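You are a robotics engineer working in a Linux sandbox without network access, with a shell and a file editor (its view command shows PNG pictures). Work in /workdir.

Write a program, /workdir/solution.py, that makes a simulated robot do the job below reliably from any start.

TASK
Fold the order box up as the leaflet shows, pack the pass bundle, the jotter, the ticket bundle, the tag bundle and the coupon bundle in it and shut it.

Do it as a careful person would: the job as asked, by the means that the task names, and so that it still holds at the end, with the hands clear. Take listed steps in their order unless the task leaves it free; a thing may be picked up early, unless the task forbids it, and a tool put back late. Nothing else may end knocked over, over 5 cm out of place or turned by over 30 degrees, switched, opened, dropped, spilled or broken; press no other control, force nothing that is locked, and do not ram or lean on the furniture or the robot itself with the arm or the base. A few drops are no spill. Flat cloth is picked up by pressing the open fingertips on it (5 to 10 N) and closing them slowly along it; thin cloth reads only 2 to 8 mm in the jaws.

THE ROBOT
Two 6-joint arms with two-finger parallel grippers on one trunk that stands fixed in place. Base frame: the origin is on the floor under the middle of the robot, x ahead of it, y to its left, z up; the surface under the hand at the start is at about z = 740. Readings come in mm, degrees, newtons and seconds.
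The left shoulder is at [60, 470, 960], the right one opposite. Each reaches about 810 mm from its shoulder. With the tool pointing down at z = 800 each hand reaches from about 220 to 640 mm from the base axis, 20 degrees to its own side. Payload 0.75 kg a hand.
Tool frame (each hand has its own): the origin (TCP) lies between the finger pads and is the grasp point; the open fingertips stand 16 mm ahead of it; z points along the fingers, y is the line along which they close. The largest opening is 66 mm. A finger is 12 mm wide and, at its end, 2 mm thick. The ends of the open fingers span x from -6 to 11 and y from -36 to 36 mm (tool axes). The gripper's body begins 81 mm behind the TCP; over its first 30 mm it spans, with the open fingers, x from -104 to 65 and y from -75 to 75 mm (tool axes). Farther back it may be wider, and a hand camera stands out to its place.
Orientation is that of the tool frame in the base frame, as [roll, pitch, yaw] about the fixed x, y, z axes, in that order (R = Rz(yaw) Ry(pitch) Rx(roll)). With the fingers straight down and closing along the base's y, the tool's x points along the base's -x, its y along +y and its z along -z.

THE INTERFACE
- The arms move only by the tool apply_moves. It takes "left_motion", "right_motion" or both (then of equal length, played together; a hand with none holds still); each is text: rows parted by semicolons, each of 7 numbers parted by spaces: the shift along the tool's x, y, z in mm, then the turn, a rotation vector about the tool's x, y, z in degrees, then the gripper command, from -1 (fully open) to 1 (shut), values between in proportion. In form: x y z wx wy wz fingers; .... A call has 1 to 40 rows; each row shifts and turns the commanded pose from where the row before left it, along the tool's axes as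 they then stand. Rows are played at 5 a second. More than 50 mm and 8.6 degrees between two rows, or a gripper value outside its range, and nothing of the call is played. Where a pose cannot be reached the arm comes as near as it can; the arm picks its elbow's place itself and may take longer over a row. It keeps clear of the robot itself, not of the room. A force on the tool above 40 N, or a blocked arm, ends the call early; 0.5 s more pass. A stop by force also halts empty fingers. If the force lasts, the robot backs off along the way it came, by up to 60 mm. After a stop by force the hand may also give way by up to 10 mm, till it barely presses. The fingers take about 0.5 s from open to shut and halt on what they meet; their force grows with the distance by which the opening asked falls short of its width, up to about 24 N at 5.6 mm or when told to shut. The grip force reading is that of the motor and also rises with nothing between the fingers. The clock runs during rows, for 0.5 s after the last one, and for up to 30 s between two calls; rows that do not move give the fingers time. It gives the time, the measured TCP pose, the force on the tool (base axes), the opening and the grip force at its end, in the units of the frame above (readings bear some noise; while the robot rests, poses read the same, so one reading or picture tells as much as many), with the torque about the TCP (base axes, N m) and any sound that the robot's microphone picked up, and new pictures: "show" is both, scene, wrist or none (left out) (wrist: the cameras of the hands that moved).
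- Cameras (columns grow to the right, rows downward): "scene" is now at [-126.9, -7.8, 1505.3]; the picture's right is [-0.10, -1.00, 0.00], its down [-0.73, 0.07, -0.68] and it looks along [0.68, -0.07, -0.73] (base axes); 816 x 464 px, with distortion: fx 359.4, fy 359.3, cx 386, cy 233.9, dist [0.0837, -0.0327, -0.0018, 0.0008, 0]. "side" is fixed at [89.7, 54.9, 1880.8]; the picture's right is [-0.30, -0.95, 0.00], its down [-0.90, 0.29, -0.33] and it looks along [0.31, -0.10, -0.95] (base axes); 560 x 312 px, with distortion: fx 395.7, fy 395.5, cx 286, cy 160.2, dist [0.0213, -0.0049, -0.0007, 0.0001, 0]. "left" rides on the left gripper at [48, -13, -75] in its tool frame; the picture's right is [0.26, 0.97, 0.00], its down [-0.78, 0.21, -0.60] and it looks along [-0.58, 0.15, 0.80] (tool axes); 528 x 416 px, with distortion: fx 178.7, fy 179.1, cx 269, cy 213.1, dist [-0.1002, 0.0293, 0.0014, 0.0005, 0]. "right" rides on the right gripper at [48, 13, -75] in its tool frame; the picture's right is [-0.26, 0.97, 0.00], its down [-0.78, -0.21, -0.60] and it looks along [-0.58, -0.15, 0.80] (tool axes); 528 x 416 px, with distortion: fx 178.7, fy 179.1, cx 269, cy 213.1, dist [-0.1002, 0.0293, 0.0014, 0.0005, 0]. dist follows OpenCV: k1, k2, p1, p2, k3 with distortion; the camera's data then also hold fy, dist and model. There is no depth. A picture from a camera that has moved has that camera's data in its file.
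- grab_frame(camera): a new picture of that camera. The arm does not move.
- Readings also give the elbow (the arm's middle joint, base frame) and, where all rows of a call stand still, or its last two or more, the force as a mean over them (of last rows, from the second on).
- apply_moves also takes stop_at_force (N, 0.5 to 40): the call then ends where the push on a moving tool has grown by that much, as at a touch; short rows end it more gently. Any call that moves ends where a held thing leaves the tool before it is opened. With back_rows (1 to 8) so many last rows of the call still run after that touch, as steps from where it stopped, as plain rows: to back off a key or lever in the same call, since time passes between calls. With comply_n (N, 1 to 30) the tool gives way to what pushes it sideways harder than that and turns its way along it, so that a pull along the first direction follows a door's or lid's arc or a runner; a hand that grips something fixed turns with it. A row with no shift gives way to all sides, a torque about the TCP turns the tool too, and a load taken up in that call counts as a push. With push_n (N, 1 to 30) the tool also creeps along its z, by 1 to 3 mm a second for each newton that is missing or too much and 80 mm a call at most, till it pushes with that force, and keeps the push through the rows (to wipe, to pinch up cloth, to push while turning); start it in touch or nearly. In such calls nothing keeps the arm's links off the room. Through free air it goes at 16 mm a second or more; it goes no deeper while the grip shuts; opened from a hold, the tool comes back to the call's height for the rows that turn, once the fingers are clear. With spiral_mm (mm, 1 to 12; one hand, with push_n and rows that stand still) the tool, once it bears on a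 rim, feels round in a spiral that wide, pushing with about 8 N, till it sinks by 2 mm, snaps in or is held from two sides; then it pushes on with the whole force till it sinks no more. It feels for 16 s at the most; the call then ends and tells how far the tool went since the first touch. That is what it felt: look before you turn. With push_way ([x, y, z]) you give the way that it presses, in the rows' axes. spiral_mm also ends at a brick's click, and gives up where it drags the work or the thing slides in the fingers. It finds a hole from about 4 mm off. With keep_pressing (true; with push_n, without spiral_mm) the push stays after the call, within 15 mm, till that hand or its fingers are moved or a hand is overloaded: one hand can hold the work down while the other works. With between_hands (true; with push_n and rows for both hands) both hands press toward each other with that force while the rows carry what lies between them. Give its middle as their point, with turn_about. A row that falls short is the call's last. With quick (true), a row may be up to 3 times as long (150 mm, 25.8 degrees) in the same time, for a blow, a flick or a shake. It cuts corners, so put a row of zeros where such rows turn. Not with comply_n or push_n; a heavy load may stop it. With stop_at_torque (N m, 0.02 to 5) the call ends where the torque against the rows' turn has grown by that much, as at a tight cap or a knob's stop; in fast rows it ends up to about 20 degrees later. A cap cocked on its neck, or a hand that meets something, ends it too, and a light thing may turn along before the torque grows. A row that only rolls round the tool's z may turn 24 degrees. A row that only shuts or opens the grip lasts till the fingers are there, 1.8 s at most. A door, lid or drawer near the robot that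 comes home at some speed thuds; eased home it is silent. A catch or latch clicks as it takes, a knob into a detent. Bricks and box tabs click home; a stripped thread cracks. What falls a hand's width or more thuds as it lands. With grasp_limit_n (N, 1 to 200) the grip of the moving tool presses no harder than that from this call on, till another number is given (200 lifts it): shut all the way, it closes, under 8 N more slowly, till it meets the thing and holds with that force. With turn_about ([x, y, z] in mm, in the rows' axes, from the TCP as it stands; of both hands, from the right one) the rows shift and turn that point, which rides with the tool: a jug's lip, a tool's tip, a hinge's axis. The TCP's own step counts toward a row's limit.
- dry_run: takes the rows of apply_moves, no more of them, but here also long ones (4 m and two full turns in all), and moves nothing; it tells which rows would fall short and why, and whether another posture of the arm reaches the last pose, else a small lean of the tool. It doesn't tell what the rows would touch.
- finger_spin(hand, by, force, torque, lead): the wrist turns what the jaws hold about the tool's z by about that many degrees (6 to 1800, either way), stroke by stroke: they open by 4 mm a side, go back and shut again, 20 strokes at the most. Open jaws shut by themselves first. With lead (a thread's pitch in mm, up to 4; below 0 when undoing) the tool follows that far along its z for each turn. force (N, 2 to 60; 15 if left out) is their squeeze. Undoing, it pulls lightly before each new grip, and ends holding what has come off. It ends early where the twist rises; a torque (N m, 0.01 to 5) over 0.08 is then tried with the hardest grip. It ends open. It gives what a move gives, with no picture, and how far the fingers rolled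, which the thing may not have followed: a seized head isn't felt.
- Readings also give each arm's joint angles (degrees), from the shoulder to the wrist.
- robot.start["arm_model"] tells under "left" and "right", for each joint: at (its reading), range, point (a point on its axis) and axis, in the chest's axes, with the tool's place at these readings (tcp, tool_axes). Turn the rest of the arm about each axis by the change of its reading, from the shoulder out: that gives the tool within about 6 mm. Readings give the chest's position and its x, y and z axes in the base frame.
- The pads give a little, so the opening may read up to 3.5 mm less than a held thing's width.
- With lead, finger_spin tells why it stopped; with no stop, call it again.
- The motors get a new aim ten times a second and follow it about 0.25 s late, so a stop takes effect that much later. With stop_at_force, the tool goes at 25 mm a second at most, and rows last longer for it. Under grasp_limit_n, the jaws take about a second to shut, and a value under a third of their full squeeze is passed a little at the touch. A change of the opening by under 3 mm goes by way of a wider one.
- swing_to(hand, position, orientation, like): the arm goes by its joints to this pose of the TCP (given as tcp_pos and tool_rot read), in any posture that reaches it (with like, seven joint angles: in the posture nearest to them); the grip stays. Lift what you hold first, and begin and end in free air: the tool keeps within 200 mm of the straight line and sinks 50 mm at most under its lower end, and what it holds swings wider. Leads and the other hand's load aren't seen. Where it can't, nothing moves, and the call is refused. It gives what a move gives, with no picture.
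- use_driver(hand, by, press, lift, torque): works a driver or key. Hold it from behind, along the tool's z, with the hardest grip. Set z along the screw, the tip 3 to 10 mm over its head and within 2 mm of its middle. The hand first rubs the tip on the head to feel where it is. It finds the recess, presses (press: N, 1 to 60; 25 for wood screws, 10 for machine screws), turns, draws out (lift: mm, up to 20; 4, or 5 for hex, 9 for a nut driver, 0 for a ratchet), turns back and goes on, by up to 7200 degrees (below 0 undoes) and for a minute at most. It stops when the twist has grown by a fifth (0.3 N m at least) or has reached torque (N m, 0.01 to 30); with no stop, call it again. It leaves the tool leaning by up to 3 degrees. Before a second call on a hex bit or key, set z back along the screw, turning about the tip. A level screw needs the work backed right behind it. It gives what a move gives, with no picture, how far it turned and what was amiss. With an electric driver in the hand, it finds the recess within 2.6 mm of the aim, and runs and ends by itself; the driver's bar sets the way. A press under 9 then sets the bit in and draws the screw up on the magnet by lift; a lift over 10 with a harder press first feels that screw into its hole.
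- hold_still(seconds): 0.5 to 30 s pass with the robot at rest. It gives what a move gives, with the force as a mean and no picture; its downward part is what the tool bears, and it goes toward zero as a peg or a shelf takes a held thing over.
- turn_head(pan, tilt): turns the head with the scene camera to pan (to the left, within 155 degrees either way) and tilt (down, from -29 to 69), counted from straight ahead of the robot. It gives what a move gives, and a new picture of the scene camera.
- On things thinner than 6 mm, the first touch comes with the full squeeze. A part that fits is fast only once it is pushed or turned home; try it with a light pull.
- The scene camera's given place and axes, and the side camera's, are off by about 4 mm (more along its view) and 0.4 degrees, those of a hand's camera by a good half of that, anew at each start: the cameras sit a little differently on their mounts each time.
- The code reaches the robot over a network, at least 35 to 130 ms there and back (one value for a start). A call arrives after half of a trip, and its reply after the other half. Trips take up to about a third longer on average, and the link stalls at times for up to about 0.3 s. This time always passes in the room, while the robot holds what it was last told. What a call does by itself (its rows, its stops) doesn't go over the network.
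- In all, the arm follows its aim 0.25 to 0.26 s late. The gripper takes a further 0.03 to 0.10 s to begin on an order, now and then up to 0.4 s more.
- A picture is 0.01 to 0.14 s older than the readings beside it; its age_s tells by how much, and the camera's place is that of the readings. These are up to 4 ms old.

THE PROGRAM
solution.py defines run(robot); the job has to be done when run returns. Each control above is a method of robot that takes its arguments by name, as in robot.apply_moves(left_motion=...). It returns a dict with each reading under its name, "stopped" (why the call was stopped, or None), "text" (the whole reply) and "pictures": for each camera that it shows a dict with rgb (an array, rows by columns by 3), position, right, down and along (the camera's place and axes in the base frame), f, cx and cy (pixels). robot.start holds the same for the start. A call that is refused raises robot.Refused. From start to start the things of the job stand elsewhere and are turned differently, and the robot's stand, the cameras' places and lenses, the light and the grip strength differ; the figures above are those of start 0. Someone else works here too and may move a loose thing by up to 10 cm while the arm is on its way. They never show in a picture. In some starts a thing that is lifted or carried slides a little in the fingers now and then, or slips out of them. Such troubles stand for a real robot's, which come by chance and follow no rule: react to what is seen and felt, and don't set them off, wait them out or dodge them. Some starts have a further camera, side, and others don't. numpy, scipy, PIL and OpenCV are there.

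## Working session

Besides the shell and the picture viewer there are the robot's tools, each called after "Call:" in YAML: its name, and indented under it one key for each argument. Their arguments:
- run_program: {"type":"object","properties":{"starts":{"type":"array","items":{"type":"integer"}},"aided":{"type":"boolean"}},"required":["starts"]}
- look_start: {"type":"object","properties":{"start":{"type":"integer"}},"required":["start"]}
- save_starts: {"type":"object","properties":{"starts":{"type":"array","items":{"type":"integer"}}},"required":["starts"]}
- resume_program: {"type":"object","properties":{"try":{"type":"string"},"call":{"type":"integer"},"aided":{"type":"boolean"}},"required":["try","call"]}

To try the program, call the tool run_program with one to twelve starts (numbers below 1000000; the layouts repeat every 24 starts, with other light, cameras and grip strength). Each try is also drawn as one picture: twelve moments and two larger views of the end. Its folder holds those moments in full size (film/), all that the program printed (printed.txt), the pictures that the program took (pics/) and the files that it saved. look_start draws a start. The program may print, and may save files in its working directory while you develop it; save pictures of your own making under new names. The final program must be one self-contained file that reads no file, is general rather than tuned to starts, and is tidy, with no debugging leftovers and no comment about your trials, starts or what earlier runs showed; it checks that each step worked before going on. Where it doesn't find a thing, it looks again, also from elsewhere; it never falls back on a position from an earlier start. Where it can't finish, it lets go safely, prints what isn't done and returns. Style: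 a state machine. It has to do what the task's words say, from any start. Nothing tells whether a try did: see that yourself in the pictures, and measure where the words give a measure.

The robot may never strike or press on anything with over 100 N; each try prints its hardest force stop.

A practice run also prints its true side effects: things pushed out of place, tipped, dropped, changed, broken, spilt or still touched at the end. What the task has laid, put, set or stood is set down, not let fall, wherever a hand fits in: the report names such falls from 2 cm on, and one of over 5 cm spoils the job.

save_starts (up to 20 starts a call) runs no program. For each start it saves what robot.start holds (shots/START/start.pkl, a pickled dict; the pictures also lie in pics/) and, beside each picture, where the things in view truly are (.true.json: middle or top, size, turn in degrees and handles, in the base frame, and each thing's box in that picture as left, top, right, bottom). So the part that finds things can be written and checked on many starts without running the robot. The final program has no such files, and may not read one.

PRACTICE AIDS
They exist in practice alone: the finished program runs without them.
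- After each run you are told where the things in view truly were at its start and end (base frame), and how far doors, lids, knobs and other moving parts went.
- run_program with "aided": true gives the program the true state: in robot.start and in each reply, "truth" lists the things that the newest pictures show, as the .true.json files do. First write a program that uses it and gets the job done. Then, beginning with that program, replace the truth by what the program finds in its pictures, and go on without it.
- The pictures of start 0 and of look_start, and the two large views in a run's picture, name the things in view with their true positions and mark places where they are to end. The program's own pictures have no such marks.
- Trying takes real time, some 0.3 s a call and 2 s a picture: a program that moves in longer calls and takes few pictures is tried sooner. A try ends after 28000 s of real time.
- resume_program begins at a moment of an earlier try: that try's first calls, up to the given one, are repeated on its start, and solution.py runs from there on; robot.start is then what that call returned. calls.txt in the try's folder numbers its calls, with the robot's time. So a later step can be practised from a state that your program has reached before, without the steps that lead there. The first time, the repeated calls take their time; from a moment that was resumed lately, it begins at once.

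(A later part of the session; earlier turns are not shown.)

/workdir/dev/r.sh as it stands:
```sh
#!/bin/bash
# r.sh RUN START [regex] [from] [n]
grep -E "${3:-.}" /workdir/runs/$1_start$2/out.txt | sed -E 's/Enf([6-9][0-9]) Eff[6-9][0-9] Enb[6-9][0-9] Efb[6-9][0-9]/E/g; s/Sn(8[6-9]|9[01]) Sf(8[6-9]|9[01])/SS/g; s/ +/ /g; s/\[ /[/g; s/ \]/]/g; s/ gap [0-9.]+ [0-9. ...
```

Call:
run_program:
  starts: [35,36,37,38,39,40,41,42,43,44]
  aided: true

```text
start 35: the program ran to its end; ended at 1027 s after 561 calls; force stops 0; side effects: none; picture: runs/066_start35/film.png
truly, at the start (base frame, mm): order box middle [415.0, 85.0, 741.0], turned 150.0 degrees; pass bundle middle [356.0, 373.0, 748.0], turned -15.0 degrees; order box inside top [414.0, 84.0, 743.0], turned 150.0 degrees; jotter middle [650.0, 256.0, 748.0], turned -171.0 degrees; ticket bundle middle [308.0, -334.0, 748.0], turned -156.0 degrees; tag bundle middle [460.0, -380.0, 748.0], turned 5.0 degrees; coupon bundle middle [571.0, -178.0, 748.0], turned -86.0 degrees; order box right side middle [309.0, 147.0, 741.0], turned to 0.0 degrees (shut 90.0, open 0.0); order box lid middle [299.0, -113.0, 741.0], turned to 0.0 degrees (shut 90.0, open 0.0); order box left lid wing middle [394.0, -172.0, 741.0], turned to 0.0 degrees (shut 90.0, open 0.0); order box right back ear middle [250.0, 46.0, 741.0], turned to 0.0 degrees (shut 90.0, open 0.0); order box lid flap middle [245.0, -206.0, 741.0], turned to 0.0 degrees (shut 90.0, open 0.0); order box back wall middle [355.0, -16.0, 741.0], turned to -0.0 degrees (shut 90.0, open 0.0); order box right front ear middle [369.0, 248.0, 741.0], turned to -0.0 degrees (shut 90.0, open 0.0); order box right lid wing middle [201.0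, -59.0, 741.0], turned to 0.0 degrees (shut 90.0, open 0.0); order box left back ear middle [461.0, -77.0, 741.0], turned to 0.0 degrees (shut 90.0, open 0.0)
truly, at the end (base frame, mm): order box middle [410.0, 11.0, 741.0], turned -174.0 degrees; pass bundle middle [447.0, 36.0, 751.0], turned -85.0 degrees; order box inside top [410.0, 10.0, 743.0], turned -174.0 degrees; jotter middle [446.0, 33.0, 767.0], turned -85.0 degrees; ticket bundle middle [364.0, 30.0, 751.0], turned 97.0 degrees; tag bundle middle [363.0, 37.0, 767.0], turned -84.0 degrees; coupon bundle middle [416.0, -42.0, 751.0], turned -173.0 degrees; order box wall top middle [400.0, 99.0, 793.0], turned to 84.2 degrees (shut 90.0, open 0.0); order box front wall middle [400.0, 103.0, 767.0], turned to 89.5 degrees (shut 90.0, open 0.0); order box right front ear middle [333.0, 92.0, 767.0], turned to 89.6 degrees (shut 90.0, open 0.0); order box inner wall middle [401.0, 96.0, 768.0], turned to 95.0 degrees (shut 90.0, open 0.0); order box lid flap middle [401.0, 91.0, 771.0], turned to 87.1 degrees (shut 90.0, open 0.0); order box right back ear middle [351.0, -84.0, 767.0], turned to 89.6 degrees (shut 90.0, open 0.0); order box left front ear middle [467.0, 107.0, 767.0], turned to 89.6 degrees (shut 90.0, open 0.0); order box back wall middle [420.0, -81.0, 767.0], turned to 87.5 degrees (shut 90.0, open 0.0)
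truly, parts that move: order box right side turns from 90 (shut) to 0 (open) degrees: 0 at the start, 0 to 149.5 on the way, 88.8 at the end; order box lid turns from 90 (shut) to 0 (open) degrees: 0 at the start, -1.4 to 92.6 on the way, 92.6 at the end; order box left lid wing turns from 90 (shut) to 0 (open) degrees: 0 at the start, 0 to 164.9 on the way, 93.5 at the end; order box right back ear turns from 90 (shut) to 0 (open) degrees: 0 at the start, -33.5 to 140.6 on the way, 89.6 at the end; order box lid flap turns from 90 (shut) to 0 (open) degrees: 0 at the start, 0 to 107.3 on the way, 87.1 at the end; order box back wall turns from 90 (shut) to 0 (open) degrees: -0 at the start, -0.3 to 90.5 on the way, 87.5 at the end; order box right front ear turns from 90 (shut) to 0 (open) degrees: -0 at the start, -33 to 147.2 on the way, 89.6 at the end; order box right lid wing turns from 90 (shut) to 0 (open) degrees: 0 at the start, 0 to 161 on the way, 89.6 at the end

start 36: the program ran to its end; ended at 1007 s after 537 calls; force stops 0; side effects: none; picture: runs/066_start36/film.png
truly, at the start (base frame, mm): order box middle [379.0, 168.0, 741.0], turned 154.0 degrees; pass bundle middle [282.0, 460.0, 748.0], turned 99.0 degrees; order box inside top [378.0, 166.0, 743.0], turned 154.0 degrees; jotter middle [580.0, 442.0, 748.0], turned 8.0 degrees; ticket bundle middle [511.0, -430.0, 748.0], turned -154.0 degrees; tag bundle middle [340.0, -268.0, 748.0], turned 53.0 degrees; coupon bundle middle [364.0, -401.0, 748.0], turned -44.0 degrees; order box front wall middle [430.0, 274.0, 741.0], turned to -0.0 degrees (shut 90.0, open 0.0); order box right side middle [269.0, 221.0, 741.0], turned to 0.0 degrees (shut 90.0, open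 0.0); order box wall top middle [442.0, 300.0, 741.0], turned to -0.0 degrees (shut 90.0, open 0.0); order box right front ear middle [320.0, 327.0, 741.0], turned to -0.0 degrees (shut 90.0, open 0.0); order box back wall middle [328.0, 62.0, 741.0], turned to -0.0 degrees (shut 90.0, open 0.0); order box left side middle [489.0, 115.0, 741.0], turned to 0.0 degrees (shut 90.0, open 0.0); order box inner wall middle [455.0, 325.0, 741.0], turned to -0.0 degrees (shut 90.0, open 0.0); order box right back ear middle [218.0, 116.0, 741.0], turned to 0.0 degrees (shut 90.0, open 0.0); order box left front ear middle [540.0, 221.0, 741.0], turned to -0.0 degrees (shut 90.0, open 0.0)
truly, at the end (base frame, mm): order box middle [411.0, 2.0, 741.0], turned -174.0 degrees; pass bundle middle [446.0, 26.0, 751.0], turned -85.0 degrees; order box inside top [411.0, 1.0, 743.0], turned -174.0 degrees; jotter middle [450.0, 27.0, 767.0], turned -85.0 degrees; ticket bundle middle [366.0, 18.0, 751.0], turned 96.0 degrees; tag bundle middle [364.0, 19.0, 767.0], turned -85.0 degrees; coupon bundle middle [412.0, -51.0, 751.0], turned -173.0 degrees; order box wall top middle [402.0, 90.0, 793.0], turned to 87.0 degrees (shut 90.0, open 0.0); order box right back ear middle [352.0, -93.0, 767.0], turned to 89.6 degrees (shut 90.0, open 0.0); order box front wall middle [401.0, 94.0, 767.0], turned to 89.5 degrees (shut 90.0, open 0.0); order box right front ear middle [335.0, 83.0, 767.0], turned to 89.6 degrees (shut 90.0, open 0.0); order box inner wall middle [402.0, 87.0, 768.0], turned to 92.6 degrees (shut 90.0, open 0.0); order box lid flap middle [403.0, 82.0, 771.0], turned to 86.6 degrees (shut 90.0, open 0.0); order box back wall middle [421.0, -90.0, 767.0], turned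 to 87.6 degrees (shut 90.0, open 0.0); order box left front ear middle [469.0, 97.0, 767.0], turned to 89.6 degrees (shut 90.0, open 0.0)
truly, parts that move: order box front wall turns from 90 (shut) to 0 (open) degrees: -0 at the start, -0.2 to 90.6 on the way, 89.5 at the end; order box right side turns from 90 (shut) to 0 (open) degrees: 0 at the start, 0 to 153.2 on the way, 89 at the end; order box wall top turns from 90 (shut) to 0 (open) degrees: -0 at the start, -0 to 124.9 on the way, 87 at the end; order box right front ear turns from 90 (shut) to 0 (open) degrees: -0 at the start, -53 to 148.1 on the way, 89.6 at the end; order box back wall turns from 90 (shut) to 0 (open) degrees: -0 at the start, -1.5 to 90.5 on the way, 87.6 at the end; order box left side turns from 90 (shut) to 0 (open) degrees: 0 at the start, 0 to 157.9 on the way, 89.1 at the end; order box inner wall turns from 90 (shut) to 0 (open) degrees: -0 at the start, -3.3 to 109.3 on the way, 92.6 at the end; order box right back ear turns from 90 (shut) to 0 (open) degrees: 0 at the start, -53 to 142.9 on the way, 89.6 at the end

start 37: the program ran to its end; ended at 1076 s after 581 calls; force stops 0; side effects: order box front is still touched; picture: runs/066_start37/film.png
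truly, at the start (base frame, mm): order box middle [396.0, 129.0, 741.0], turned -156.0 degrees; pass bundle middle [280.0, 387.0, 748.0], turned 17.0 degrees; order box inside top [396.0, 128.0, 743.0], turned -156.0 degrees; jotter middle [457.0, 434.0, 748.0], turned -136.0 degrees; ticket bundle middle [475.0, -329.0, 748.0], turned 22.0 degrees; tag bundle middle [335.0, -487.0, 748.0], turned -35.0 degrees; coupon bundle middle [631.0, -307.0, 748.0], turned 104.0 degrees; order box right lid wing middle [388.0, -129.0, 741.0], turned to 0.0 degrees (shut 90.0, open 0.0); order box right back ear middle [332.0, -27.0, 741.0], turned to 0.0 degrees (shut 90.0, open 0.0); order box lid middle [489.0, -80.0, 741.0], turned to 0.0 degrees (shut 90.0, open 0.0); order box right side middle [284.0, 80.0, 741.0], turned to 0.0 degrees (shut 90.0, open 0.0); order box back wall middle [443.0, 22.0, 741.0], turned to -0.0 degrees (shut 90.0, open 0.0); order box right front ear middle [236.0, 187.0, 741.0], turned to -0.0 degrees (shut 90.0, open 0.0); order box lid flap middle [533.0, -179.0, 741.0], turned to 0.0 degrees (shut 90.0, open 0.0); order box front wall middle [348.0, 236.0, 741.0], turned to -0.0 degrees (shut 90.0, open 0.0); order box wall top middle [336.0, 263.0, 741.0], turned to -0.0 degrees (shut 90.0, open 0.0)
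truly, at the end (base frame, mm): order box middle [413.0, 14.0, 741.0], turned -174.0 degrees; pass bundle middle [451.0, 42.0, 751.0], turned -83.0 degrees; order box inside top [413.0, 12.0, 743.0], turned -174.0 degrees; jotter middle [451.0, 41.0, 767.0], turned 99.0 degrees; ticket bundle middle [365.0, 41.0, 751.0], turned -82.0 degrees; tag bundle middle [366.0, 49.0, 767.0], turned -82.0 degrees; coupon bundle middle [420.0, -36.0, 751.0], turned 8.0 degrees; order box wall top middle [403.0, 101.0, 793.0], turned to 82.1 degrees (shut 90.0, open 0.0); order box front wall middle [402.0, 105.0, 767.0], turned to 89.5 degrees (shut 90.0, open 0.0); order box lid flap middle [404.0, 92.0, 797.0], turned to 91.4 degrees (shut 90.0, open 0.0); order box inner wall middle [403.0, 98.0, 768.0], turned to 97.0 degrees (shut 90.0, open 0.0); order box right front ear middle [335.0, 94.0, 768.0], turned to 89.6 degrees (shut 90.0, open 0.0); order box left front ear middle [470.0, 109.0, 767.0], turned to 89.6 degrees (shut 90.0, open 0.0); order box lid middle [414.0, 5.0, 805.0], turned to 84.8 degrees (shut 90.0, open 0.0); order box back wall middle [423.0, -79.0, 767.0], turned to 86.8 degrees (shut 90.0, open 0.0); order box right lid wing middle [321.0, 1.0, 786.0], turned to 90.3 degrees (shut 90.0, open 0.0)
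truly, parts that move: order box right lid wing turns from 90 (shut) to 0 (open) degrees: 0 at the start, 0 to 159.8 on the way, 90.3 at the end; order box right back ear turns from 90 (shut) to 0 (open) degrees: 0 at the start, -37.3 to 138.9 on the way, 89.4 at the end; order box lid turns from 90 (shut) to 0 (open) degrees: 0 at the start, -1.3 to 84.8 on the way, 84.8 at the end; order box right side turns from 90 (shut) to 0 (open) degrees: 0 at the start, 0 to 150.4 on the way, 88.8 at the end; order box back wall turns from 90 (shut) to 0 (open) degrees: -0 at the start, -1.3 to 90.5 on the way, 86.8 at the end; order box right front ear turns from 90 (shut) to 0 (open) degrees: -0 at the start, -36.9 to 144.2 on the way, 89.6 at the end; order box lid flap turns from 90 (shut) to 0 (open) degrees: 0 at the start, 0 to 110.6 on the way, 91.4 at the end; order box front wall turns from 90 (shut) to 0 (open) degrees: -0 at the start, -0.2 to 90.6 on the way, 89.5 at the end

start 38: the program ran to its end; ended at 1007 s after 538 calls; force stops 0; side effects: none; picture: runs/066_start38/film.png
truly, at the start (base frame, mm): order box middle [349.0, 162.0, 741.0], turned -174.0 degrees; pass bundle middle [260.0, 431.0, 748.0], turned 115.0 degrees; order box inside top [349.0, 160.0, 743.0], turned -174.0 degrees; jotter middle [567.0, 387.0, 748.0], turned 113.0 degrees; ticket bundle middle [351.0, -279.0, 748.0], turned 145.0 degrees; tag bundle middle [445.0, -409.0, 748.0], turned 76.0 degrees; coupon bundle middle [625.0, -249.0, 748.0], turned 113.0 degrees; order box left front ear middle [458.0, 292.0, 741.0], turned to -0.0 degrees (shut 90.0, open 0.0); order box left side middle [471.0, 175.0, 741.0], turned to 0.0 degrees (shut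 90.0, open 0.0); order box front wall middle [336.0, 278.0, 741.0], turned to -0.0 degrees (shut 90.0, open 0.0); order box wall top middle [333.0, 307.0, 741.0], turned to -0.0 degrees (shut 90.0, open 0.0); order box inner wall middle [330.0, 335.0, 741.0], turned to -0.0 degrees (shut 90.0, open 0.0); order box lid middle [374.0, -66.0, 741.0], turned to 0.0 degrees (shut 90.0, open 0.0); order box right lid wing middle [263.0, -82.0, 741.0], turned to 0.0 degrees (shut 90.0, open 0.0); order box lid flap middle [386.0, -173.0, 741.0], turned to 0.0 degrees (shut 90.0, open 0.0); order box back wall middle [362.0, 45.0, 741.0], turned to -0.0 degrees (shut 90.0, open 0.0)
truly, at the end (base frame, mm): order box middle [409.0, 6.0, 741.0], turned -174.0 degrees; pass bundle middle [445.0, 28.0, 751.0], turned 95.0 degrees; order box inside top [409.0, 4.0, 743.0], turned -174.0 degrees; ticket bundle middle [364.0, 23.0, 751.0], turned 96.0 degrees; tag bundle middle [362.0, 27.0, 767.0], turned -84.0 degrees; coupon bundle middle [411.0, -49.0, 751.0], turned -174.0 degrees; order box wall top middle [400.0, 94.0, 793.0], turned to 85.7 degrees (shut 90.0, open 0.0); order box front wall middle [400.0, 97.0, 767.0], turned to 89.5 degrees (shut 90.0, open 0.0); order box right front ear middle [333.0, 87.0, 767.0], turned to 89.6 degrees (shut 90.0, open 0.0); order box inner wall middle [401.0, 90.0, 768.0], turned to 93.6 degrees (shut 90.0, open 0.0); order box right back ear middle [350.0, -89.0, 767.0], turned to 89.6 degrees (shut 90.0, open 0.0); order box lid flap middle [401.0, 85.0, 768.0], turned to 86.2 degrees (shut 90.0, open 0.0); order box left front ear middle [467.0, 100.0, 767.0], turned to 89.6 degrees (shut 90.0, open 0.0); order box back wall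 middle [418.0, -87.0, 767.0], turned to 87.6 degrees (shut 90.0, open 0.0)
truly, parts that move: order box left front ear turns from 90 (shut) to 0 (open) degrees: -0 at the start, -30.4 to 144.7 on the way, 89.6 at the end; order box left side turns from 90 (shut) to 0 (open) degrees: 0 at the start, 0 to 147.4 on the way, 89.8 at the end; order box front wall turns from 90 (shut) to 0 (open) degrees: -0 at the start, -0.2 to 90.6 on the way, 89.5 at the end; order box wall top turns from 90 (shut) to 0 (open) degrees: -0 at the start, -0 to 121.5 on the way, 85.7 at the end; order box inner wall turns from 90 (shut) to 0 (open) degrees: -0 at the start, -0 to 109.4 on the way, 93.6 at the end; order box lid turns from 90 (shut) to 0 (open) degrees: 0 at the start, -1.3 to 93.5 on the way, 93.5 at the end; order box right lid wing turns from 90 (shut) to 0 (open) degrees: 0 at the start, 0 to 161.2 on the way, 90.3 at the end; order box lid flap turns from 90 (shut) to 0 (open) degrees: 0 at the start, 0 to 103.8 on the way, 86.2 at the end

start 39: the program ran to its end; ended at 954 s after 522 calls; force stops 0; side effects: none; picture: runs/066_start39/film.png
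truly, at the start (base frame, mm): order box middle [465.0, 72.0, 741.0], turned -175.0 degrees; pass bundle middle [376.0, 459.0, 748.0], turned 115.0 degrees; order box inside top [465.0, 70.0, 743.0], turned -175.0 degrees; jotter middle [515.0, 382.0, 748.0], turned -151.0 degrees; ticket bundle middle [559.0, -406.0, 748.0], turned -77.0 degrees; tag bundle middle [312.0, -468.0, 748.0], turned 70.0 degrees; coupon bundle middle [345.0, -328.0, 748.0], turned 119.0 degrees; order box right lid wing middle [375.0, -170.0, 741.0], turned to 0.0 degrees (shut 90.0, open 0.0); order box right back ear middle [354.0, -56.0, 741.0], turned to 0.0 degrees (shut 90.0, open 0.0); order box right side middle [343.0, 60.0, 741.0], turned to 0.0 degrees (shut 90.0, open 0.0); order box right front ear middle [332.0, 177.0, 741.0], turned to -0.0 degrees (shut 90.0, open 0.0); order box lid middle [486.0, -156.0, 741.0], turned to 0.0 degrees (shut 90.0, open 0.0); order box back wall middle [476.0, -45.0, 741.0], turned to -0.0 degrees (shut 90.0, open 0.0); order box lid flap middle [496.0, -263.0, 741.0], turned to 0.0 degrees (shut 90.0, open 0.0); order box front wall middle [454.0, 189.0, 741.0], turned to -0.0 degrees (shut 90.0, open 0.0); order box wall top middle [451.0, 217.0, 741.0], turned to -0.0 degrees (shut 90.0, open 0.0)
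truly, at the end (base frame, mm): order box middle [420.0, 11.0, 741.0], turned -174.0 degrees; pass bundle middle [454.0, 32.0, 751.0], turned -84.0 degrees; order box inside top [420.0, 9.0, 743.0], turned -174.0 degrees; jotter middle [456.0, 38.0, 767.0], turned 97.0 degrees; ticket bundle middle [375.0, 29.0, 751.0], turned -83.0 degrees; tag bundle middle [374.0, 28.0, 767.0], turned 95.0 degrees; coupon bundle middle [426.0, -46.0, 751.0], turned 7.0 degrees; order box wall top middle [410.0, 99.0, 793.0], turned to 87.4 degrees (shut 90.0, open 0.0); order box front wall middle [410.0, 102.0, 767.0], turned to 89.4 degrees (shut 90.0, open 0.0); order box right front ear middle [343.0, 92.0, 767.0], turned to 89.6 degrees (shut 90.0, open 0.0); order box inner wall middle [411.0, 95.0, 768.0], turned to 91.9 degrees (shut 90.0, open 0.0); order box lid flap middle [411.0, 91.0, 772.0], turned to 87.3 degrees (shut 90.0, open 0.0); order box right back ear middle [361.0, -84.0, 767.0], turned to 89.5 degrees (shut 90.0, open 0.0); order box left front ear middle [477.0, 106.0, 767.0], turned to 89.6 degrees (shut 90.0, open 0.0); order box back wall middle [429.0, -81.0, 767.0], turned to 87.5 degrees (shut 90.0, open 0.0)
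truly, parts that move: order box right lid wing turns from 90 (shut) to 0 (open) degrees: 0 at the start, 0 to 159.9 on the way, 90.8 at the end; order box right back ear turns from 90 (shut) to 0 (open) degrees: 0 at the start, -56.3 to 137 on the way, 89.5 at the end; order box right side turns from 90 (shut) to 0 (open) degrees: 0 at the start, 0 to 153.7 on the way, 89.2 at the end; order box right front ear turns from 90 (shut) to 0 (open) degrees: -0 at the start, -56.4 to 146.2 on the way, 89.6 at the end; order box lid turns from 90 (shut) to 0 (open) degrees: 0 at the start, -1.3 to 92.3 on the way, 92.3 at the end; order box back wall turns from 90 (shut) to 0 (open) degrees: -0 at the start, -1.8 to 90.5 on the way, 87.5 at the end; order box lid flap turns from 90 (shut) to 0 (open) degrees: 0 at the start, 0 to 108.2 on the way, 87.3 at the end; order box front wall turns from 90 (shut) to 0 (open) degrees: -0 at the start, -0.2 to 90.9 on the way, 89.4 at the end

start 40: the program ran to its end; ended at 420 s after 255 calls; force stops 6, the hardest at 58 N; side effects: none; picture: runs/066_start40/film.png
truly, at the start (base frame, mm): order box middle [355.0, -29.0, 741.0], turned 153.0 degrees; pass bundle middle [326.0, 323.0, 748.0], turned 171.0 degrees; order box inside top [354.0, -31.0, 743.0], turned 153.0 degrees; jotter middle [445.0, 409.0, 748.0], turned -120.0 degrees; ticket bundle middle [434.0, -422.0, 748.0], turned 75.0 degrees; tag bundle middle [537.0, -433.0, 748.0], turned 113.0 degrees; coupon bundle middle [524.0, -286.0, 748.0], turned -24.0 degrees; order box left lid wing middle [349.0, -287.0, 741.0], turned to 0.0 degrees (shut 90.0, open 0.0); order box left back ear middle [411.0, -189.0, 741.0], turned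 to 0.0 degrees (shut 90.0, open 0.0); order box lid middle [251.0, -234.0, 741.0], turned to -0.0 degrees (shut 90.0, open 0.0); order box right front ear middle [300.0, 131.0, 741.0], turned to -0.0 degrees (shut 90.0, open 0.0); order box back wall middle [302.0, -134.0, 741.0], turned to -0.0 degrees (shut 90.0, open 0.0); order box front wall middle [408.0, 75.0, 741.0], turned to -0.0 degrees (shut 90.0, open 0.0); order box wall top middle [421.0, 101.0, 741.0], turned to -0.0 degrees (shut 90.0, open 0.0); order box inner wall middle [434.0, 126.0, 741.0], turned to -0.0 degrees (shut 90.0, open 0.0); order box right side middle [246.0, 26.0, 741.0], turned to 0.0 degrees (shut 90.0, open 0.0)
truly, at the end (base frame, mm): order box middle [401.0, -3.0, 742.0], turned -179.0 degrees; pass bundle middle [326.0, 323.0, 748.0], turned 171.0 degrees; order box inside top [401.0, -5.0, 743.0], turned -179.0 degrees; jotter middle [445.0, 409.0, 748.0], turned -120.0 degrees; ticket bundle middle [427.0, -432.0, 748.0], turned 4.0 degrees; tag bundle middle [537.0, -433.0, 748.0], turned 113.0 degrees; coupon bundle middle [309.0, -452.0, 748.0], turned 5.0 degrees; order box lid flap middle [405.0, -340.0, 742.0], turned to 0.3 degrees (shut 90.0, open 0.0); order box right lid wing middle [292.0, -237.0, 742.0], turned to 0.3 degrees (shut 90.0, open 0.0); order box lid middle [404.0, -232.0, 741.0], turned to 0.0 degrees (shut 90.0, open 0.0); order box inner wall middle [399.0, 171.0, 742.0], turned to -0.0 degrees (shut 90.0, open 0.0); order box left lid wing middle [515.0, -235.0, 742.0], turned to 0.3 degrees (shut 90.0, open 0.0); order box right back ear middle [288.0, -118.0, 764.0], turned to -28.8 degrees (shut 90.0, open 0.0); order box wall top middle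 [400.0, 143.0, 742.0], turned to 0.7 degrees (shut 90.0, open 0.0); order box right front ear middle [286.0, 110.0, 764.0], turned to -27.7 degrees (shut 90.0, open 0.0); order box back wall middle [402.0, -120.0, 742.0], turned to -0.0 degrees (shut 90.0, open 0.0)
truly, parts that move: order box left lid wing turns from 90 (shut) to 0 (open) degrees: 0 at the start, 0 to 0.3 on the way, 0.3 at the end; order box left back ear turns from 90 (shut) to 0 (open) degrees: 0 at the start, -34.5 to 0 on the way, -15.3 at the end; order box lid turns from 90 (shut) to 0 (open) degrees: -0 at the start, -0.2 to 0.4 on the way, 0 at the end; order box right front ear turns from 90 (shut) to 0 (open) degrees: -0 at the start, -64.1 to 0.1 on the way, -27.7 at the end; order box back wall turns from 90 (shut) to 0 (open) degrees: -0 at the start, -0.5 to 0.2 on the way, -0 at the end; order box front wall turns from 90 (shut) to 0 (open) degrees: -0 at the start, -0.1 to 0.4 on the way, 0.1 at the end; order box wall top turns from 90 (shut) to 0 (open) degrees: -0 at the start, -0 to 1 on the way, 0.7 at the end; order box inner wall turns from 90 (shut) to 0 (open) degrees: -0 at the start, -0 to -0 on the way, -0 at the end
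Not done: turn in ear 1; turn in ear 2; turn in ear 3; turn in ear 4; crease the front wall's top; lock the front wall; crease the near wing; crease the far wing; crease the lid's flap; raise the back wall; pack the pass bundle; pack the jotter; pack the ticket bundle; pack the tag bundle; pack the coupon bundle; shut the lid | last trouble: stopped in row 9 (left hand): the force on the tool passed its limit at 51 N (the readings are from after the stop); the commanded pose is now the measured one

start 41: the program ran to its end; ended at 920 s after 482 calls; force stops 1, the hardest at 43 N; side effects: none; picture: runs/066_start41/film.png
truly, at the start (base frame, mm): order box middle [353.0, -62.0, 741.0], turned -167.0 degrees; pass bundle middle [361.0, 237.0, 748.0], turned -36.0 degrees; order box inside top [354.0, -64.0, 743.0], turned -167.0 degrees; jotter middle [580.0, 319.0, 748.0], turned 22.0 degrees; ticket bundle middle [255.0, -612.0, 748.0], turned -95.0 degrees; tag bundle middle [329.0, -493.0, 748.0], turned -162.0 degrees; coupon bundle middle [516.0, -464.0, 748.0], turned 170.0 degrees; order box front wall middle [328.0, 52.0, 741.0], turned to -0.0 degrees (shut 90.0, open 0.0); order box wall top middle [322.0, 80.0, 741.0], turned to -0.0 degrees (shut 90.0, open 0.0); order box inner wall middle [316.0, 108.0, 741.0], turned to -0.0 degrees (shut 90.0, open 0.0); order box left front ear middle [447.0, 79.0, 741.0], turned to -0.0 degrees (shut 90.0, open 0.0); order box right front ear middle [209.0, 26.0, 741.0], turned to -0.0 degrees (shut 90.0, open 0.0); order box left side middle [473.0, -36.0, 741.0], turned to 0.0 degrees (shut 90.0, open 0.0); order box lid middle [403.0, -286.0, 741.0], turned to 0.0 degrees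 (shut 90.0, open 0.0); order box right lid wing middle [295.0, -314.0, 741.0], turned to 0.0 degrees (shut 90.0, open 0.0); order box right side middle [234.0, -89.0, 741.0], turned to 0.0 degrees (shut 90.0, open 0.0)
truly, at the end (base frame, mm): order box middle [352.0, 7.0, 741.0], turned -95.0 degrees; pass bundle middle [335.0, 49.0, 751.0], turned -4.0 degrees; order box inside top [354.0, 7.0, 743.0], turned -95.0 degrees; jotter middle [333.0, 50.0, 767.0], turned -3.0 degrees; ticket bundle middle [256.0, -611.0, 748.0], turned -95.0 degrees; tag bundle middle [329.0, -493.0, 748.0], turned -162.0 degrees; coupon bundle middle [516.0, -464.0, 748.0], turned 170.0 degrees; small scale tare button middle [414.0, 765.0, 889.0], slid to -0.0 (shut 0.0, open 2.0); order box right lid wing middle [529.0, -100.0, 847.0], turned to 90.7 degrees (shut 90.0, open 0.0); order box left side middle [360.0, 104.0, 767.0], turned to 88.8 degrees (shut 90.0, open 0.0); order box right side middle [343.0, -89.0, 767.0], turned to 88.6 degrees (shut 90.0, open 0.0); order box left front ear middle [270.0, 82.0, 768.0], turned to 89.6 degrees (shut 90.0, open 0.0); small scale middle [500.0, 820.0, 879.0], turned -90.0 degrees; order box right back ear middle [437.0, -69.0, 768.0], turned to 84.1 degrees (shut 90.0, open 0.0)
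truly, parts that move: order box front wall turns from 90 (shut) to 0 (open) degrees: -0 at the start, -0.2 to 90.6 on the way, 89.6 at the end; order box wall top turns from 90 (shut) to 0 (open) degrees: -0 at the start, -0 to 80.2 on the way, 75.7 at the end; order box inner wall turns from 90 (shut) to 0 (open) degrees: -0 at the start, -0 to 124.5 on the way, 103.3 at the end; order box left front ear turns from 90 (shut) to 0 (open) degrees: -0 at the start, -70.7 to 142.8 on the way, 89.6 at the end; order box right front ear turns from 90 (shut) to 0 (open) degrees: -0 at the start, -55.1 to 146.7 on the way, 89.6 at the end; order box left side turns from 90 (shut) to 0 (open) degrees: 0 at the start, 0 to 158.7 on the way, 88.8 at the end; order box lid turns from 90 (shut) to 0 (open) degrees: 0 at the start, -1.3 to 19.1 on the way, 5.1 at the end; order box right lid wing turns from 90 (shut) to 0 (open) degrees: 0 at the start, 0 to 161.1 on the way, 90.7 at the end
Not done: pack the ticket bundle; pack the tag bundle; pack the coupon bundle; shut the lid | last trouble: None

start 42: the program ran to its end; ended at 956 s after 524 calls; force stops 0; side effects: none; picture: runs/066_start42/film.png
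truly, at the start (base frame, mm): order box middle [388.0, -62.0, 741.0], turned 159.0 degrees; pass bundle middle [320.0, 214.0, 748.0], turned 28.0 degrees; order box inside top [388.0, -63.0, 743.0], turned 159.0 degrees; jotter middle [519.0, 336.0, 748.0], turned 141.0 degrees; ticket bundle middle [305.0, -466.0, 748.0], turned 177.0 degrees; tag bundle middle [509.0, -497.0, 748.0], turned -84.0 degrees; coupon bundle middle [673.0, -378.0, 748.0], turned -111.0 degrees; order box right front ear middle [317.0, 92.0, 741.0], turned to -0.0 degrees (shut 90.0, open 0.0); order box front wall middle [430.0, 48.0, 741.0], turned to -0.0 degrees (shut 90.0, open 0.0); order box wall top middle [441.0, 75.0, 741.0], turned to -0.0 degrees (shut 90.0, open 0.0); order box inner wall middle [451.0, 101.0, 741.0], turned to -0.0 degrees (shut 90.0, open 0.0); order box right side middle [274.0, -18.0, 741.0], turned to 0.0 degrees (shut 90.0, open 0.0); order box lid middle [305.0, -276.0, 741.0], turned to 0.0 degrees (shut 90.0, open 0.0); order box left lid wing middle [409.0, -319.0, 741.0], turned to 0.0 degrees (shut 90.0, open 0.0); order box lid flap middle [267.0, -376.0, 741.0], turned to 0.0 degrees (shut 90.0, open 0.0); order box left front ear middle [544.0, 4.0, 741.0], turned to -0.0 degrees (shut 90.0, open 0.0)
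truly, at the end (base frame, mm): order box middle [408.0, 4.0, 741.0], turned -175.0 degrees; pass bundle middle [447.0, 27.0, 751.0], turned -85.0 degrees; order box inside top [408.0, 2.0, 743.0], turned -175.0 degrees; jotter middle [446.0, 28.0, 767.0], turned 95.0 degrees; ticket bundle middle [363.0, 22.0, 751.0], turned 96.0 degrees; tag bundle middle [361.0, 27.0, 767.0], turned -82.0 degrees; coupon bundle middle [414.0, -52.0, 751.0], turned -175.0 degrees; order box wall top middle [400.0, 92.0, 793.0], turned to 84.1 degrees (shut 90.0, open 0.0); order box front wall middle [400.0, 95.0, 767.0], turned to 89.5 degrees (shut 90.0, open 0.0); order box right front ear middle [333.0, 86.0, 767.0], turned to 89.6 degrees (shut 90.0, open 0.0); order box right back ear middle [348.0, -90.0, 767.0], turned to 89.6 degrees (shut 90.0, open 0.0); order box inner wall middle [400.0, 88.0, 768.0], turned to 95.1 degrees (shut 90.0, open 0.0); order box lid flap middle [401.0, 84.0, 774.0], turned to 87.8 degrees (shut 90.0, open 0.0); order box left front ear middle [467.0, 98.0, 767.0], turned to 89.6 degrees (shut 90.0, open 0.0); order box back wall middle [416.0, -89.0, 767.0], turned to 87.5 degrees (shut 90.0, open 0.0)
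truly, parts that move: order box right front ear turns from 90 (shut) to 0 (open) degrees: -0 at the start, -43.1 to 147.2 on the way, 89.6 at the end; order box front wall turns from 90 (shut) to 0 (open) degrees: -0 at the start, -0.1 to 90.8 on the way, 89.5 at the end; order box wall top turns from 90 (shut) to 0 (open) degrees: -0 at the start, -0 to 121 on the way, 84.1 at the end; order box inner wall turns from 90 (shut) to 0 (open) degrees: -0 at the start, -0 to 108.1 on the way, 95.1 at the end; order box right side turns from 90 (shut) to 0 (open) degrees: 0 at the start, 0 to 150.2 on the way, 88.8 at the end; order box lid turns from 90 (shut) to 0 (open) degrees: 0 at the start, -1.3 to 91.7 on the way, 91.7 at the end; order box left lid wing turns from 90 (shut) to 0 (open) degrees: 0 at the start, 0 to 163.1 on the way, 90 at the end; order box lid flap turns from 90 (shut) to 0 (open) degrees: 0 at the start, 0 to 107.6 on the way, 87.8 at the end

start 43: the program ran to its end; ended at 987 s after 517 calls; force stops 0; side effects: none; picture: runs/066_start43/film.png
truly, at the start (base frame, mm): order box middle [332.0, -69.0, 741.0], turned -165.0 degrees; pass bundle middle [293.0, 215.0, 748.0], turned -59.0 degrees; order box inside top [333.0, -70.0, 743.0], turned -165.0 degrees; jotter middle [452.0, 295.0, 748.0], turned -46.0 degrees; ticket bundle middle [253.0, -507.0, 748.0], turned -122.0 degrees; tag bundle middle [392.0, -508.0, 748.0], turned 20.0 degrees; coupon bundle middle [636.0, -551.0, 748.0], turned -2.0 degrees; order box front wall middle [301.0, 44.0, 741.0], turned to -0.0 degrees (shut 90.0, open 0.0); order box wall top middle [294.0, 72.0, 741.0], turned to -0.0 degrees (shut 90.0, open 0.0);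 order box right front ear middle [184.0, 13.0, 741.0], turned to -0.0 degrees (shut 90.0, open 0.0); order box inner wall middle [286.0, 100.0, 741.0], turned to -0.0 degrees (shut 90.0, open 0.0); order box right side middle [214.0, -101.0, 741.0], turned to 0.0 degrees (shut 90.0, open 0.0); order box lid flap middle [421.0, -394.0, 741.0], turned to 0.0 degrees (shut 90.0, open 0.0); order box right lid wing middle [286.0, -323.0, 741.0], turned to 0.0 degrees (shut 90.0, open 0.0); order box left front ear middle [419.0, 77.0, 741.0], turned to -0.0 degrees (shut 90.0, open 0.0); order box lid middle [393.0, -290.0, 741.0], turned to 0.0 degrees (shut 90.0, open 0.0)
truly, at the end (base frame, mm): order box middle [419.0, 10.0, 741.0], turned -174.0 degrees; pass bundle middle [456.0, 37.0, 751.0], turned -84.0 degrees; order box inside top [419.0, 8.0, 743.0], turned -174.0 degrees; jotter middle [455.0, 36.0, 767.0], turned 97.0 degrees; ticket bundle middle [375.0, 29.0, 751.0], turned -84.0 degrees; tag bundle middle [374.0, 33.0, 767.0], turned -81.0 degrees; coupon bundle middle [424.0, -45.0, 751.0], turned -174.0 degrees; order box wall top middle [409.0, 98.0, 793.0], turned to 85.1 degrees (shut 90.0, open 0.0); order box front wall middle [408.0, 101.0, 767.0], turned to 89.5 degrees (shut 90.0, open 0.0); order box right front ear middle [342.0, 90.0, 767.0], turned to 89.6 degrees (shut 90.0, open 0.0); order box right back ear middle [361.0, -86.0, 767.0], turned to 89.5 degrees (shut 90.0, open 0.0); order box lid flap middle [410.0, 90.0, 774.0], turned to 88.0 degrees (shut 90.0, open 0.0); order box inner wall middle [409.0, 94.0, 768.0], turned to 94.0 degrees (shut 90.0, open 0.0); order box left front ear middle [476.0, 105.0, 767.0], turned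 to 89.6 degrees (shut 90.0, open 0.0); order box back wall middle [429.0, -82.0, 767.0], turned to 87.5 degrees (shut 90.0, open 0.0)
truly, parts that move: order box front wall turns from 90 (shut) to 0 (open) degrees: -0 at the start, -0.2 to 90.6 on the way, 89.5 at the end; order box wall top turns from 90 (shut) to 0 (open) degrees: -0 at the start, -0 to 122 on the way, 85.1 at the end; order box right front ear turns from 90 (shut) to 0 (open) degrees: -0 at the start, -64.4 to 147.3 on the way, 89.6 at the end; order box inner wall turns from 90 (shut) to 0 (open) degrees: -0 at the start, -0 to 109.6 on the way, 94 at the end; order box right side turns from 90 (shut) to 0 (open) degrees: 0 at the start, 0 to 156.8 on the way, 89.2 at the end; order box lid flap turns from 90 (shut) to 0 (open) degrees: 0 at the start, 0 to 108.7 on the way, 88 at the end; order box right lid wing turns from 90 (shut) to 0 (open) degrees: 0 at the start, 0 to 161.9 on the way, 90.3 at the end; order box left front ear turns from 90 (shut) to 0 (open) degrees: -0 at the start, -72.3 to 143.2 on the way, 89.6 at the end

start 44: the program ran to its end; ended at 1052 s after 537 calls; force stops 1, the hardest at 40 N; side effects: none; picture: runs/066_start44/film.png
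truly, at the start (base frame, mm): order box middle [342.0, 149.0, 741.0], turned 158.0 degrees; pass bundle middle [288.0, 468.0, 748.0], turned 158.0 degrees; order box inside top [341.0, 148.0, 743.0], turned 158.0 degrees; jotter middle [584.0, 410.0, 748.0], turned -98.0 degrees; ticket bundle middle [308.0, -329.0, 748.0], turned 16.0 degrees; tag bundle middle [559.0, -83.0, 748.0], turned -5.0 degrees; coupon bundle middle [606.0, -295.0, 748.0], turned -148.0 degrees; order box lid middle [255.0, -63.0, 741.0], turned to -0.0 degrees (shut 90.0, open 0.0); order box back wall middle [297.0, 41.0, 741.0], turned to -0.0 degrees (shut 90.0, open 0.0); order box left lid wing middle [357.0, -108.0, 741.0], turned to 0.0 degrees (shut 90.0, open 0.0); order box front wall middle [387.0, 258.0, 741.0], turned to -0.0 degrees (shut 90.0, open 0.0); order box wall top middle [398.0, 284.0, 741.0], turned to -0.0 degrees (shut 90.0, open 0.0); order box lid flap middle [214.0, -162.0, 741.0], turned to 0.0 degrees (shut 90.0, open 0.0); order box right lid wing middle [150.0, -23.0, 741.0], turned to 0.0 degrees (shut 90.0, open 0.0); order box inner wall middle [408.0, 311.0, 741.0], turned to -0.0 degrees (shut 90.0, open 0.0); order box left back ear middle [410.0, -5.0, 741.0], turned to 0.0 degrees (shut 90.0, open 0.0)
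truly, at the end (base frame, mm): order box middle [410.0, 6.0, 741.0], turned -175.0 degrees; pass bundle middle [447.0, 31.0, 751.0], turned 95.0 degrees; order box inside top [410.0, 4.0, 743.0], turned -175.0 degrees; jotter middle [447.0, 30.0, 767.0], turned 95.0 degrees; ticket bundle middle [361.0, 34.0, 751.0], turned -81.0 degrees; tag bundle middle [364.0, 39.0, 767.0], turned -84.0 degrees; coupon bundle middle [411.0, -44.0, 751.0], turned -175.0 degrees; order box wall top middle [401.0, 94.0, 793.0], turned to 87.2 degrees (shut 90.0, open 0.0); order box front wall middle [401.0, 97.0, 767.0], turned to 89.4 degrees (shut 90.0, open 0.0); order box right front ear middle [334.0, 87.0, 767.0], turned to 89.6 degrees (shut 90.0, open 0.0); order box lid flap middle [402.0, 86.0, 775.0], turned to 88.1 degrees (shut 90.0, open 0.0); order box inner wall middle [402.0, 90.0, 768.0], turned to 92.0 degrees (shut 90.0, open 0.0); order box right back ear middle [350.0, -89.0, 767.0], turned to 89.5 degrees (shut 90.0, open 0.0); order box left front ear middle [469.0, 100.0, 767.0], turned to 89.6 degrees (shut 90.0, open 0.0); order box back wall middle [418.0, -87.0, 767.0], turned to 87.4 degrees (shut 90.0, open 0.0)
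truly, parts that move: order box lid turns from 90 (shut) to 0 (open) degrees: -0 at the start, -1.5 to 91.4 on the way, 91.4 at the end; order box back wall turns from 90 (shut) to 0 (open) degrees: -0 at the start, -1.6 to 90.5 on the way, 87.4 at the end; order box left lid wing turns from 90 (shut) to 0 (open) degrees: 0 at the start, 0 to 161.6 on the way, 94.9 at the end; order box front wall turns from 90 (shut) to 0 (open) degrees: -0 at the start, -0.2 to 90.6 on the way, 89.4 at the end; order box wall top turns from 90 (shut) to 0 (open) degrees: -0 at the start, -0 to 123.4 on the way, 87.2 at the end; order box lid flap turns from 90 (shut) to 0 (open) degrees: 0 at the start, 0 to 102.9 on the way, 88.1 at the end; order box right lid wing turns from 90 (shut) to 0 (open) degrees: 0 at the start, 0 to 160.6 on the way, 89.6 at the end; order box inner wall turns from 90 (shut) to 0 (open) degrees: -0 at the start, -0.1 to 109.2 on the way, 92 at the end
```

```bash
cd /workdir; echo == 37; dev/r.sh 066 37 "." 1 900 | sed -n '/MARK pack the coupon/,$p' | sed -E 's/ F(89|9[01]) T[0-9]+ I[0-9]+| SS| E\b|PROBE//g' | cut -c1-170; echo == 40;  dev/r.sh 066 40 "." 1 900 | sed -n '/MARK raise the near/,$p' | cut -c1-170 | head -70
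```

```text
== 37
== MARK pack the coupon bundle call 533 t 982.0 (357 -1 83.9) B37 L9 P55 Wn98 Wf97 || (361 -2 85) B33 L5 P55 Wn90 Wf94
 choose {'left': 20}
 confirm 0.84 [5.3 2.2 0.9]
 TROUBLE 536 slide the box has been moved
 fit [75.9] [231] (362 -2 85.0) B37 L9 P55 Wn98 Wf97 || (361 -2 85) B33 L5 P55 Wn90 Wf94
 choose {'left': 20}
 confirm 0.84 [0.6 1. 0.2]
 drag grip 8.4 32.6
  gripped 550 || (362 -2 86)
  dragged 552 || (411 13 6)
 fit [77.2] [252] (411 12 5.6) B37 L9 P55 Wn98 Wf97 || (411 13 6) B34 L4 P55 Wn90
 choose {'right': 20}
 confirm 0.69 [1.4 0.5 1.7]
  lid over 564 || (411 13 6) B90 L67 P55 Wn90 Enf90 Eff90
  tucked 567 || (411 13 6) B86 L74 P102 Wn90 Enf90 Eff90
  entered 569 || (411 12 6) B86 L82 P99 Wn90 Enf90 Eff90
 home [5.2 -7.3 -9.] [-7.6, -8.8, 14.2]
  home 572 || (412 13 6) B90 L81 P96 Wn90 Enf90 Eff90
 fit [93.8 93.8 68.8 72.3 61.2] [712, 712, 55, 138, -139] (413 13 6.1) B85 L86 P88 Wn98 Wf97 || (412 14 6) B90 L85 P91 Wn90 Enf90 Eff90 Enb89
 choose {'right': 20}
 confirm 0.94 [0.5 0.4 0.]
 call last):
 File "solution.py", line 2018, in run
 try: experiment(g,st)
 ~~~~~~~~~~^^^^^^
 File "solution.py", line 2037, in experiment
 job.run('decide' if st else 'survey')
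 ~~~~~~~^^^^^^^^^^^^^^^^^^^^^^^^^^^^^^
 File "solution.py", line 1878, in run
 state = getattr(self, state)()
 File "solution.py", line 1935, in work
 return stage.step(self.rig) or "inspect"
 ~~~~~~~~~~^^^^^^^^^^
 File "solution.py", line 1789, in shut_lid
 rig.move({"right": over[1:]}, speed=6)
 ~~~~~~~~^^^^^^^^^^^^^^^^^^^^^^^^^^^^^^
 File "solution.py", line 746, in move
 if min(reach_margin(hand, *chain(hand, self.estimate.reading(hand, p.position, p.axes))[:2])
 ~~~^^^^^^^^^^^^^^^^^^^^^^^^^^^^^^^^^^^^^^^^^^^^^^^^^^^^^^^^^^^^^^^^^^^^^^^^^^^^^^^^^^^^^^
 for p in route) < 0.5:
 ^^^^^^^^^^^^^^^
ValueError: min() iterable argument is empty
== 40
== MARK raise the near side wall call 114 t 180.3 (411 35 -2.4) Sn86 Enb-29 || (409 35 -2) Sn86 Enf-30 Enb-30
 choose {'left': 2}
 confirm 0.93 [0.3 0.1 0.]
 pinch ('side', 1) [-2. 0.5 -0.9] tq 0.26
 pinched [-2.5 -0.1 -0.7] 56.0 9.5
 tipped 40.9 0.0
 PROBE tipped 120 || (410 35 -2) Sf6 Enb-30
 fit [87.9] [400] (410 36 -2.0) Sn86 Sf7 Enb-29 || (409 35 -2) Sn86 Sf6 Enf-30 Enb-30
 choose {'left': 1}
 confirm 0.93 [0.4 0. 0.]
 pinch ('side', 1) [-3.4 1.3 -1.3] tq 0.10
 pinched [-1.8 0.6 -0.6] 54.9 9.5
 tipped 49.0 5.8
 PROBE tipped 131 || (408 36 -2) Sf46 Enb-30
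 fit [91.2] [440] (406 37 -1.1) Sn86 Sf17 Enb-29 || (405 36 -1) Sn86 Sf46 Enf-30 Enb-30
 choose [16.7 19. 32.6]
 confirm 0.93 [0.3 0. 0.]
 fold ('side', 1) 153 short [-7.5 1.9 -6.9]
 fold ('side', 1) 153 short [-5.1 1.6 -4.]
 fold ('side', 1) 153 short [-2.2 0.6 -2.7]
 at peak [-0.1 0. -1.] [12.1, -4.8, 8.4]
 PROBE peak 144 || (402 36 0) Sn86 Sf148 Enf-30 Eff-34 Enb-30 Efb-34
 fit [91.3 82.1 83.2] [461, 280, 301] (403 37 0.1) SS Eff-17 Enb-29 Efb-15 || (401 36 0) Sn86 Sf148 Enf-30 Eff-34 Enb-30 Efb-34
== MARK raise the far side wall call 150 t 247.6 (403 37 0.1) SS Eff-17 Enb-29 Efb-15 || (401 36 0) Sn86 Sf148 Enf-30 Eff-34 Enb-30 Efb-34
 choose [20. 20. 143.9]
 confirm 0.93 [0.3 0.3 0.1]
 fit [90.9] [448] (395 6 0.6) SS Eff-17 Enb-29 Efb-15 || (394 5 1) Sn86 Sf148 Enf-30 Eff-15 Enb-30 Efb-34
 choose [20. 18. 28.3]
 confirm 0.93 [0. 0.3 0.1]
163 t269 l tip [-96.6 123.6 47.] err [0.6 -0.3 24.9] 1.2 F [-3.2 3.1 5.2] gap 47.2 0.0 stopped in row 9 (left hand): the force on the tool passed its limit a 
163 t269 r tip [-1.8 -112.3 3.8] err [-1.7 -2.1 -0.9] 0.6 F [-2. -1.6 1.3] gap 56.0 0.1 stopped in row 9 (left hand): the force on the tool passed its limit a 
 TROUBLE 163 work stopped in row 9 (left hand): the force on the tool passed its limit at 58 N (the readings are from after the stop); the commanded pose is now the measu
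 fit [82.5] [294] (397 4 0.7) SS Eff-17 Enb-29 Efb-15 || (396 4 1) Sn80 Sf148 Enf-27 Eff-15 Enb-30 Efb-15
 choose [20. 18. 28.6]
 confirm 0.93 [0.9 0.4 0.1]
178 t294 l tip [-96.4 123.9 47.2] err [0.8 0.1 25.2] 1.7 F [0.6 0.9 3.4] gap 45.5 0.6 stopped in row 9 (left hand): the force on the tool passed its limit a 
178 t294 r tip [-1.7 -109.7 3.6] err [-1.6 0.3 -1.1] 0.3 F [-2.1 -1.8 5.6] gap 56.3 0.0 stopped in row 9 (left hand): the force on the tool passed its limit a 
 TROUBLE 178 work stopped in row 9 (left hand): the force on the tool passed its limit at 58 N (the readings are from after the stop); the commanded pose is now the measu
 fit [82.6] [296] (399 2 0.5) SS Eff-17 Enb-29 Efb-15 || (397 1 1) Sn80 Sf148 Enf-27 Eff-15 Enb-29 Efb-15
 choose [20. 18. 28.6]
 confirm 0.92 [0.6 0.3 0.1]
193 t320 l tip [-97.5 124.5 46.8] err [-0.3 0.5 24.8] 1.4 F [-1.4 2.4 4.2] gap 45.5 0.7 stopped in row 9 (left hand): the force on the tool passed its limit a 
193 t320 r tip [0.6 -108.8 3.7] err [0.6 1.2 -1.] 0.3 F [-3.3 -3. 5.1] gap 56.3 0.0 stopped in row 9 (left hand): the force on the tool passed its limit a 
 TROUBLE 193 work stopped in row 9 (left hand): the force on the tool passed its limit at 54 N (the readings are from after the stop); the commanded pose is now the measu
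 fit [82.8] [299] (399 2 0.6) SS Eff-17 Enb-29 Efb-15 || (398 1 1) Sn80 Sf148 Enf-28 Eff-15 Enb-29 Efb-15
 choose [20. 18. 28.7]
 confirm 0.93 [0.8 0.2 0.1]
208 t345 l tip [-95.6 124.8 47.] err [1.6 0.9 25.] 1.4 F [-0.2 0.1 3.2] gap 48.3 0.1 stopped in row 10 (left hand): the force on the tool passed its limit 
208 t345 r tip [-1.5 -111. 3.8] err [-1.5 -0.9 -0.9] 0.4 F [-2. -2.6 5.8] gap 56.3 0.1 stopped in row 10 (left hand): the force on the tool passed its limit 
 TROUBLE 208 work stopped in row 10 (left hand): the force on the tool passed its limit at 52 N (the readings are from after the stop); the commanded pose is now the meas
 fit [82.6] [296] (399 2 0.5) SS Eff-17 Enb-29 Efb-15 || (398 1 1) Sn80 Sf148 Enf-28 Eff-15 Enb-29 Efb-15
 choose [20. 18. 28.7]
 confirm 0.93 [1. 0.2 0.1]
223 t370 l tip [-95.7 123.6 47.4] err [1.5 -0.4 25.4] 1.9 F [-0.9 0.8 2.1] gap 45.8 0.2 stopped in row 9 (left hand): the force on the tool passed its limit a 
223 t370 r tip [1.1 -111.8 3.6] err [1.2 -1.7 -1.1] 0.5 F [-3.4 -2.2 6.5] gap 56.3 0.1 stopped in row 9 (left hand): the force on the tool passed its limit a 
 TROUBLE 223 work stopped in row 9 (left hand): the force on the tool passed its limit at 48 N (the readings are from after the stop); the commanded pose is now the measu
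 fit [82.4] [295] (401 -1 0.5) SS Eff-17 Enb-29 Efb-15 || (400 -1 1) Sn80 Sf148 Enf-28 Eff-15 Enb-29 Efb-15
 choose [20. 18. 28.9]
 confirm 0.93 [1. 0.4 0.1]
238 t395 l tip [-94.9 122.9 47.4] err [2.2 -1. 25.4] 1.2 F [0. 0.1 5.4] gap 48.3 0.2 stopped in row 9 (left hand): the force on the tool passed its limit a 
238 t395 r tip [-1.3 -111.6 3.7] err [-1.3 -1.5 -1.] 0.2 F [-1.6 -2.6 5.2] gap 56.3 0.1 stopped in row 9 (left hand): the force on the tool passed its limit a 
 TROUBLE 238 work stopped in row 9 (left hand): the force on the tool passed its limit at 51 N (the readings are from after the stop); the commanded pose is now the measu
 fit [82.4] [292] (403 -2 0.6) SS Eff-17 Enb-29 Efb-15 || (401 -3 1) Sn80 Sf148 Enf-28 Eff-15 Enb-29 Efb-15
GIVE UP
```

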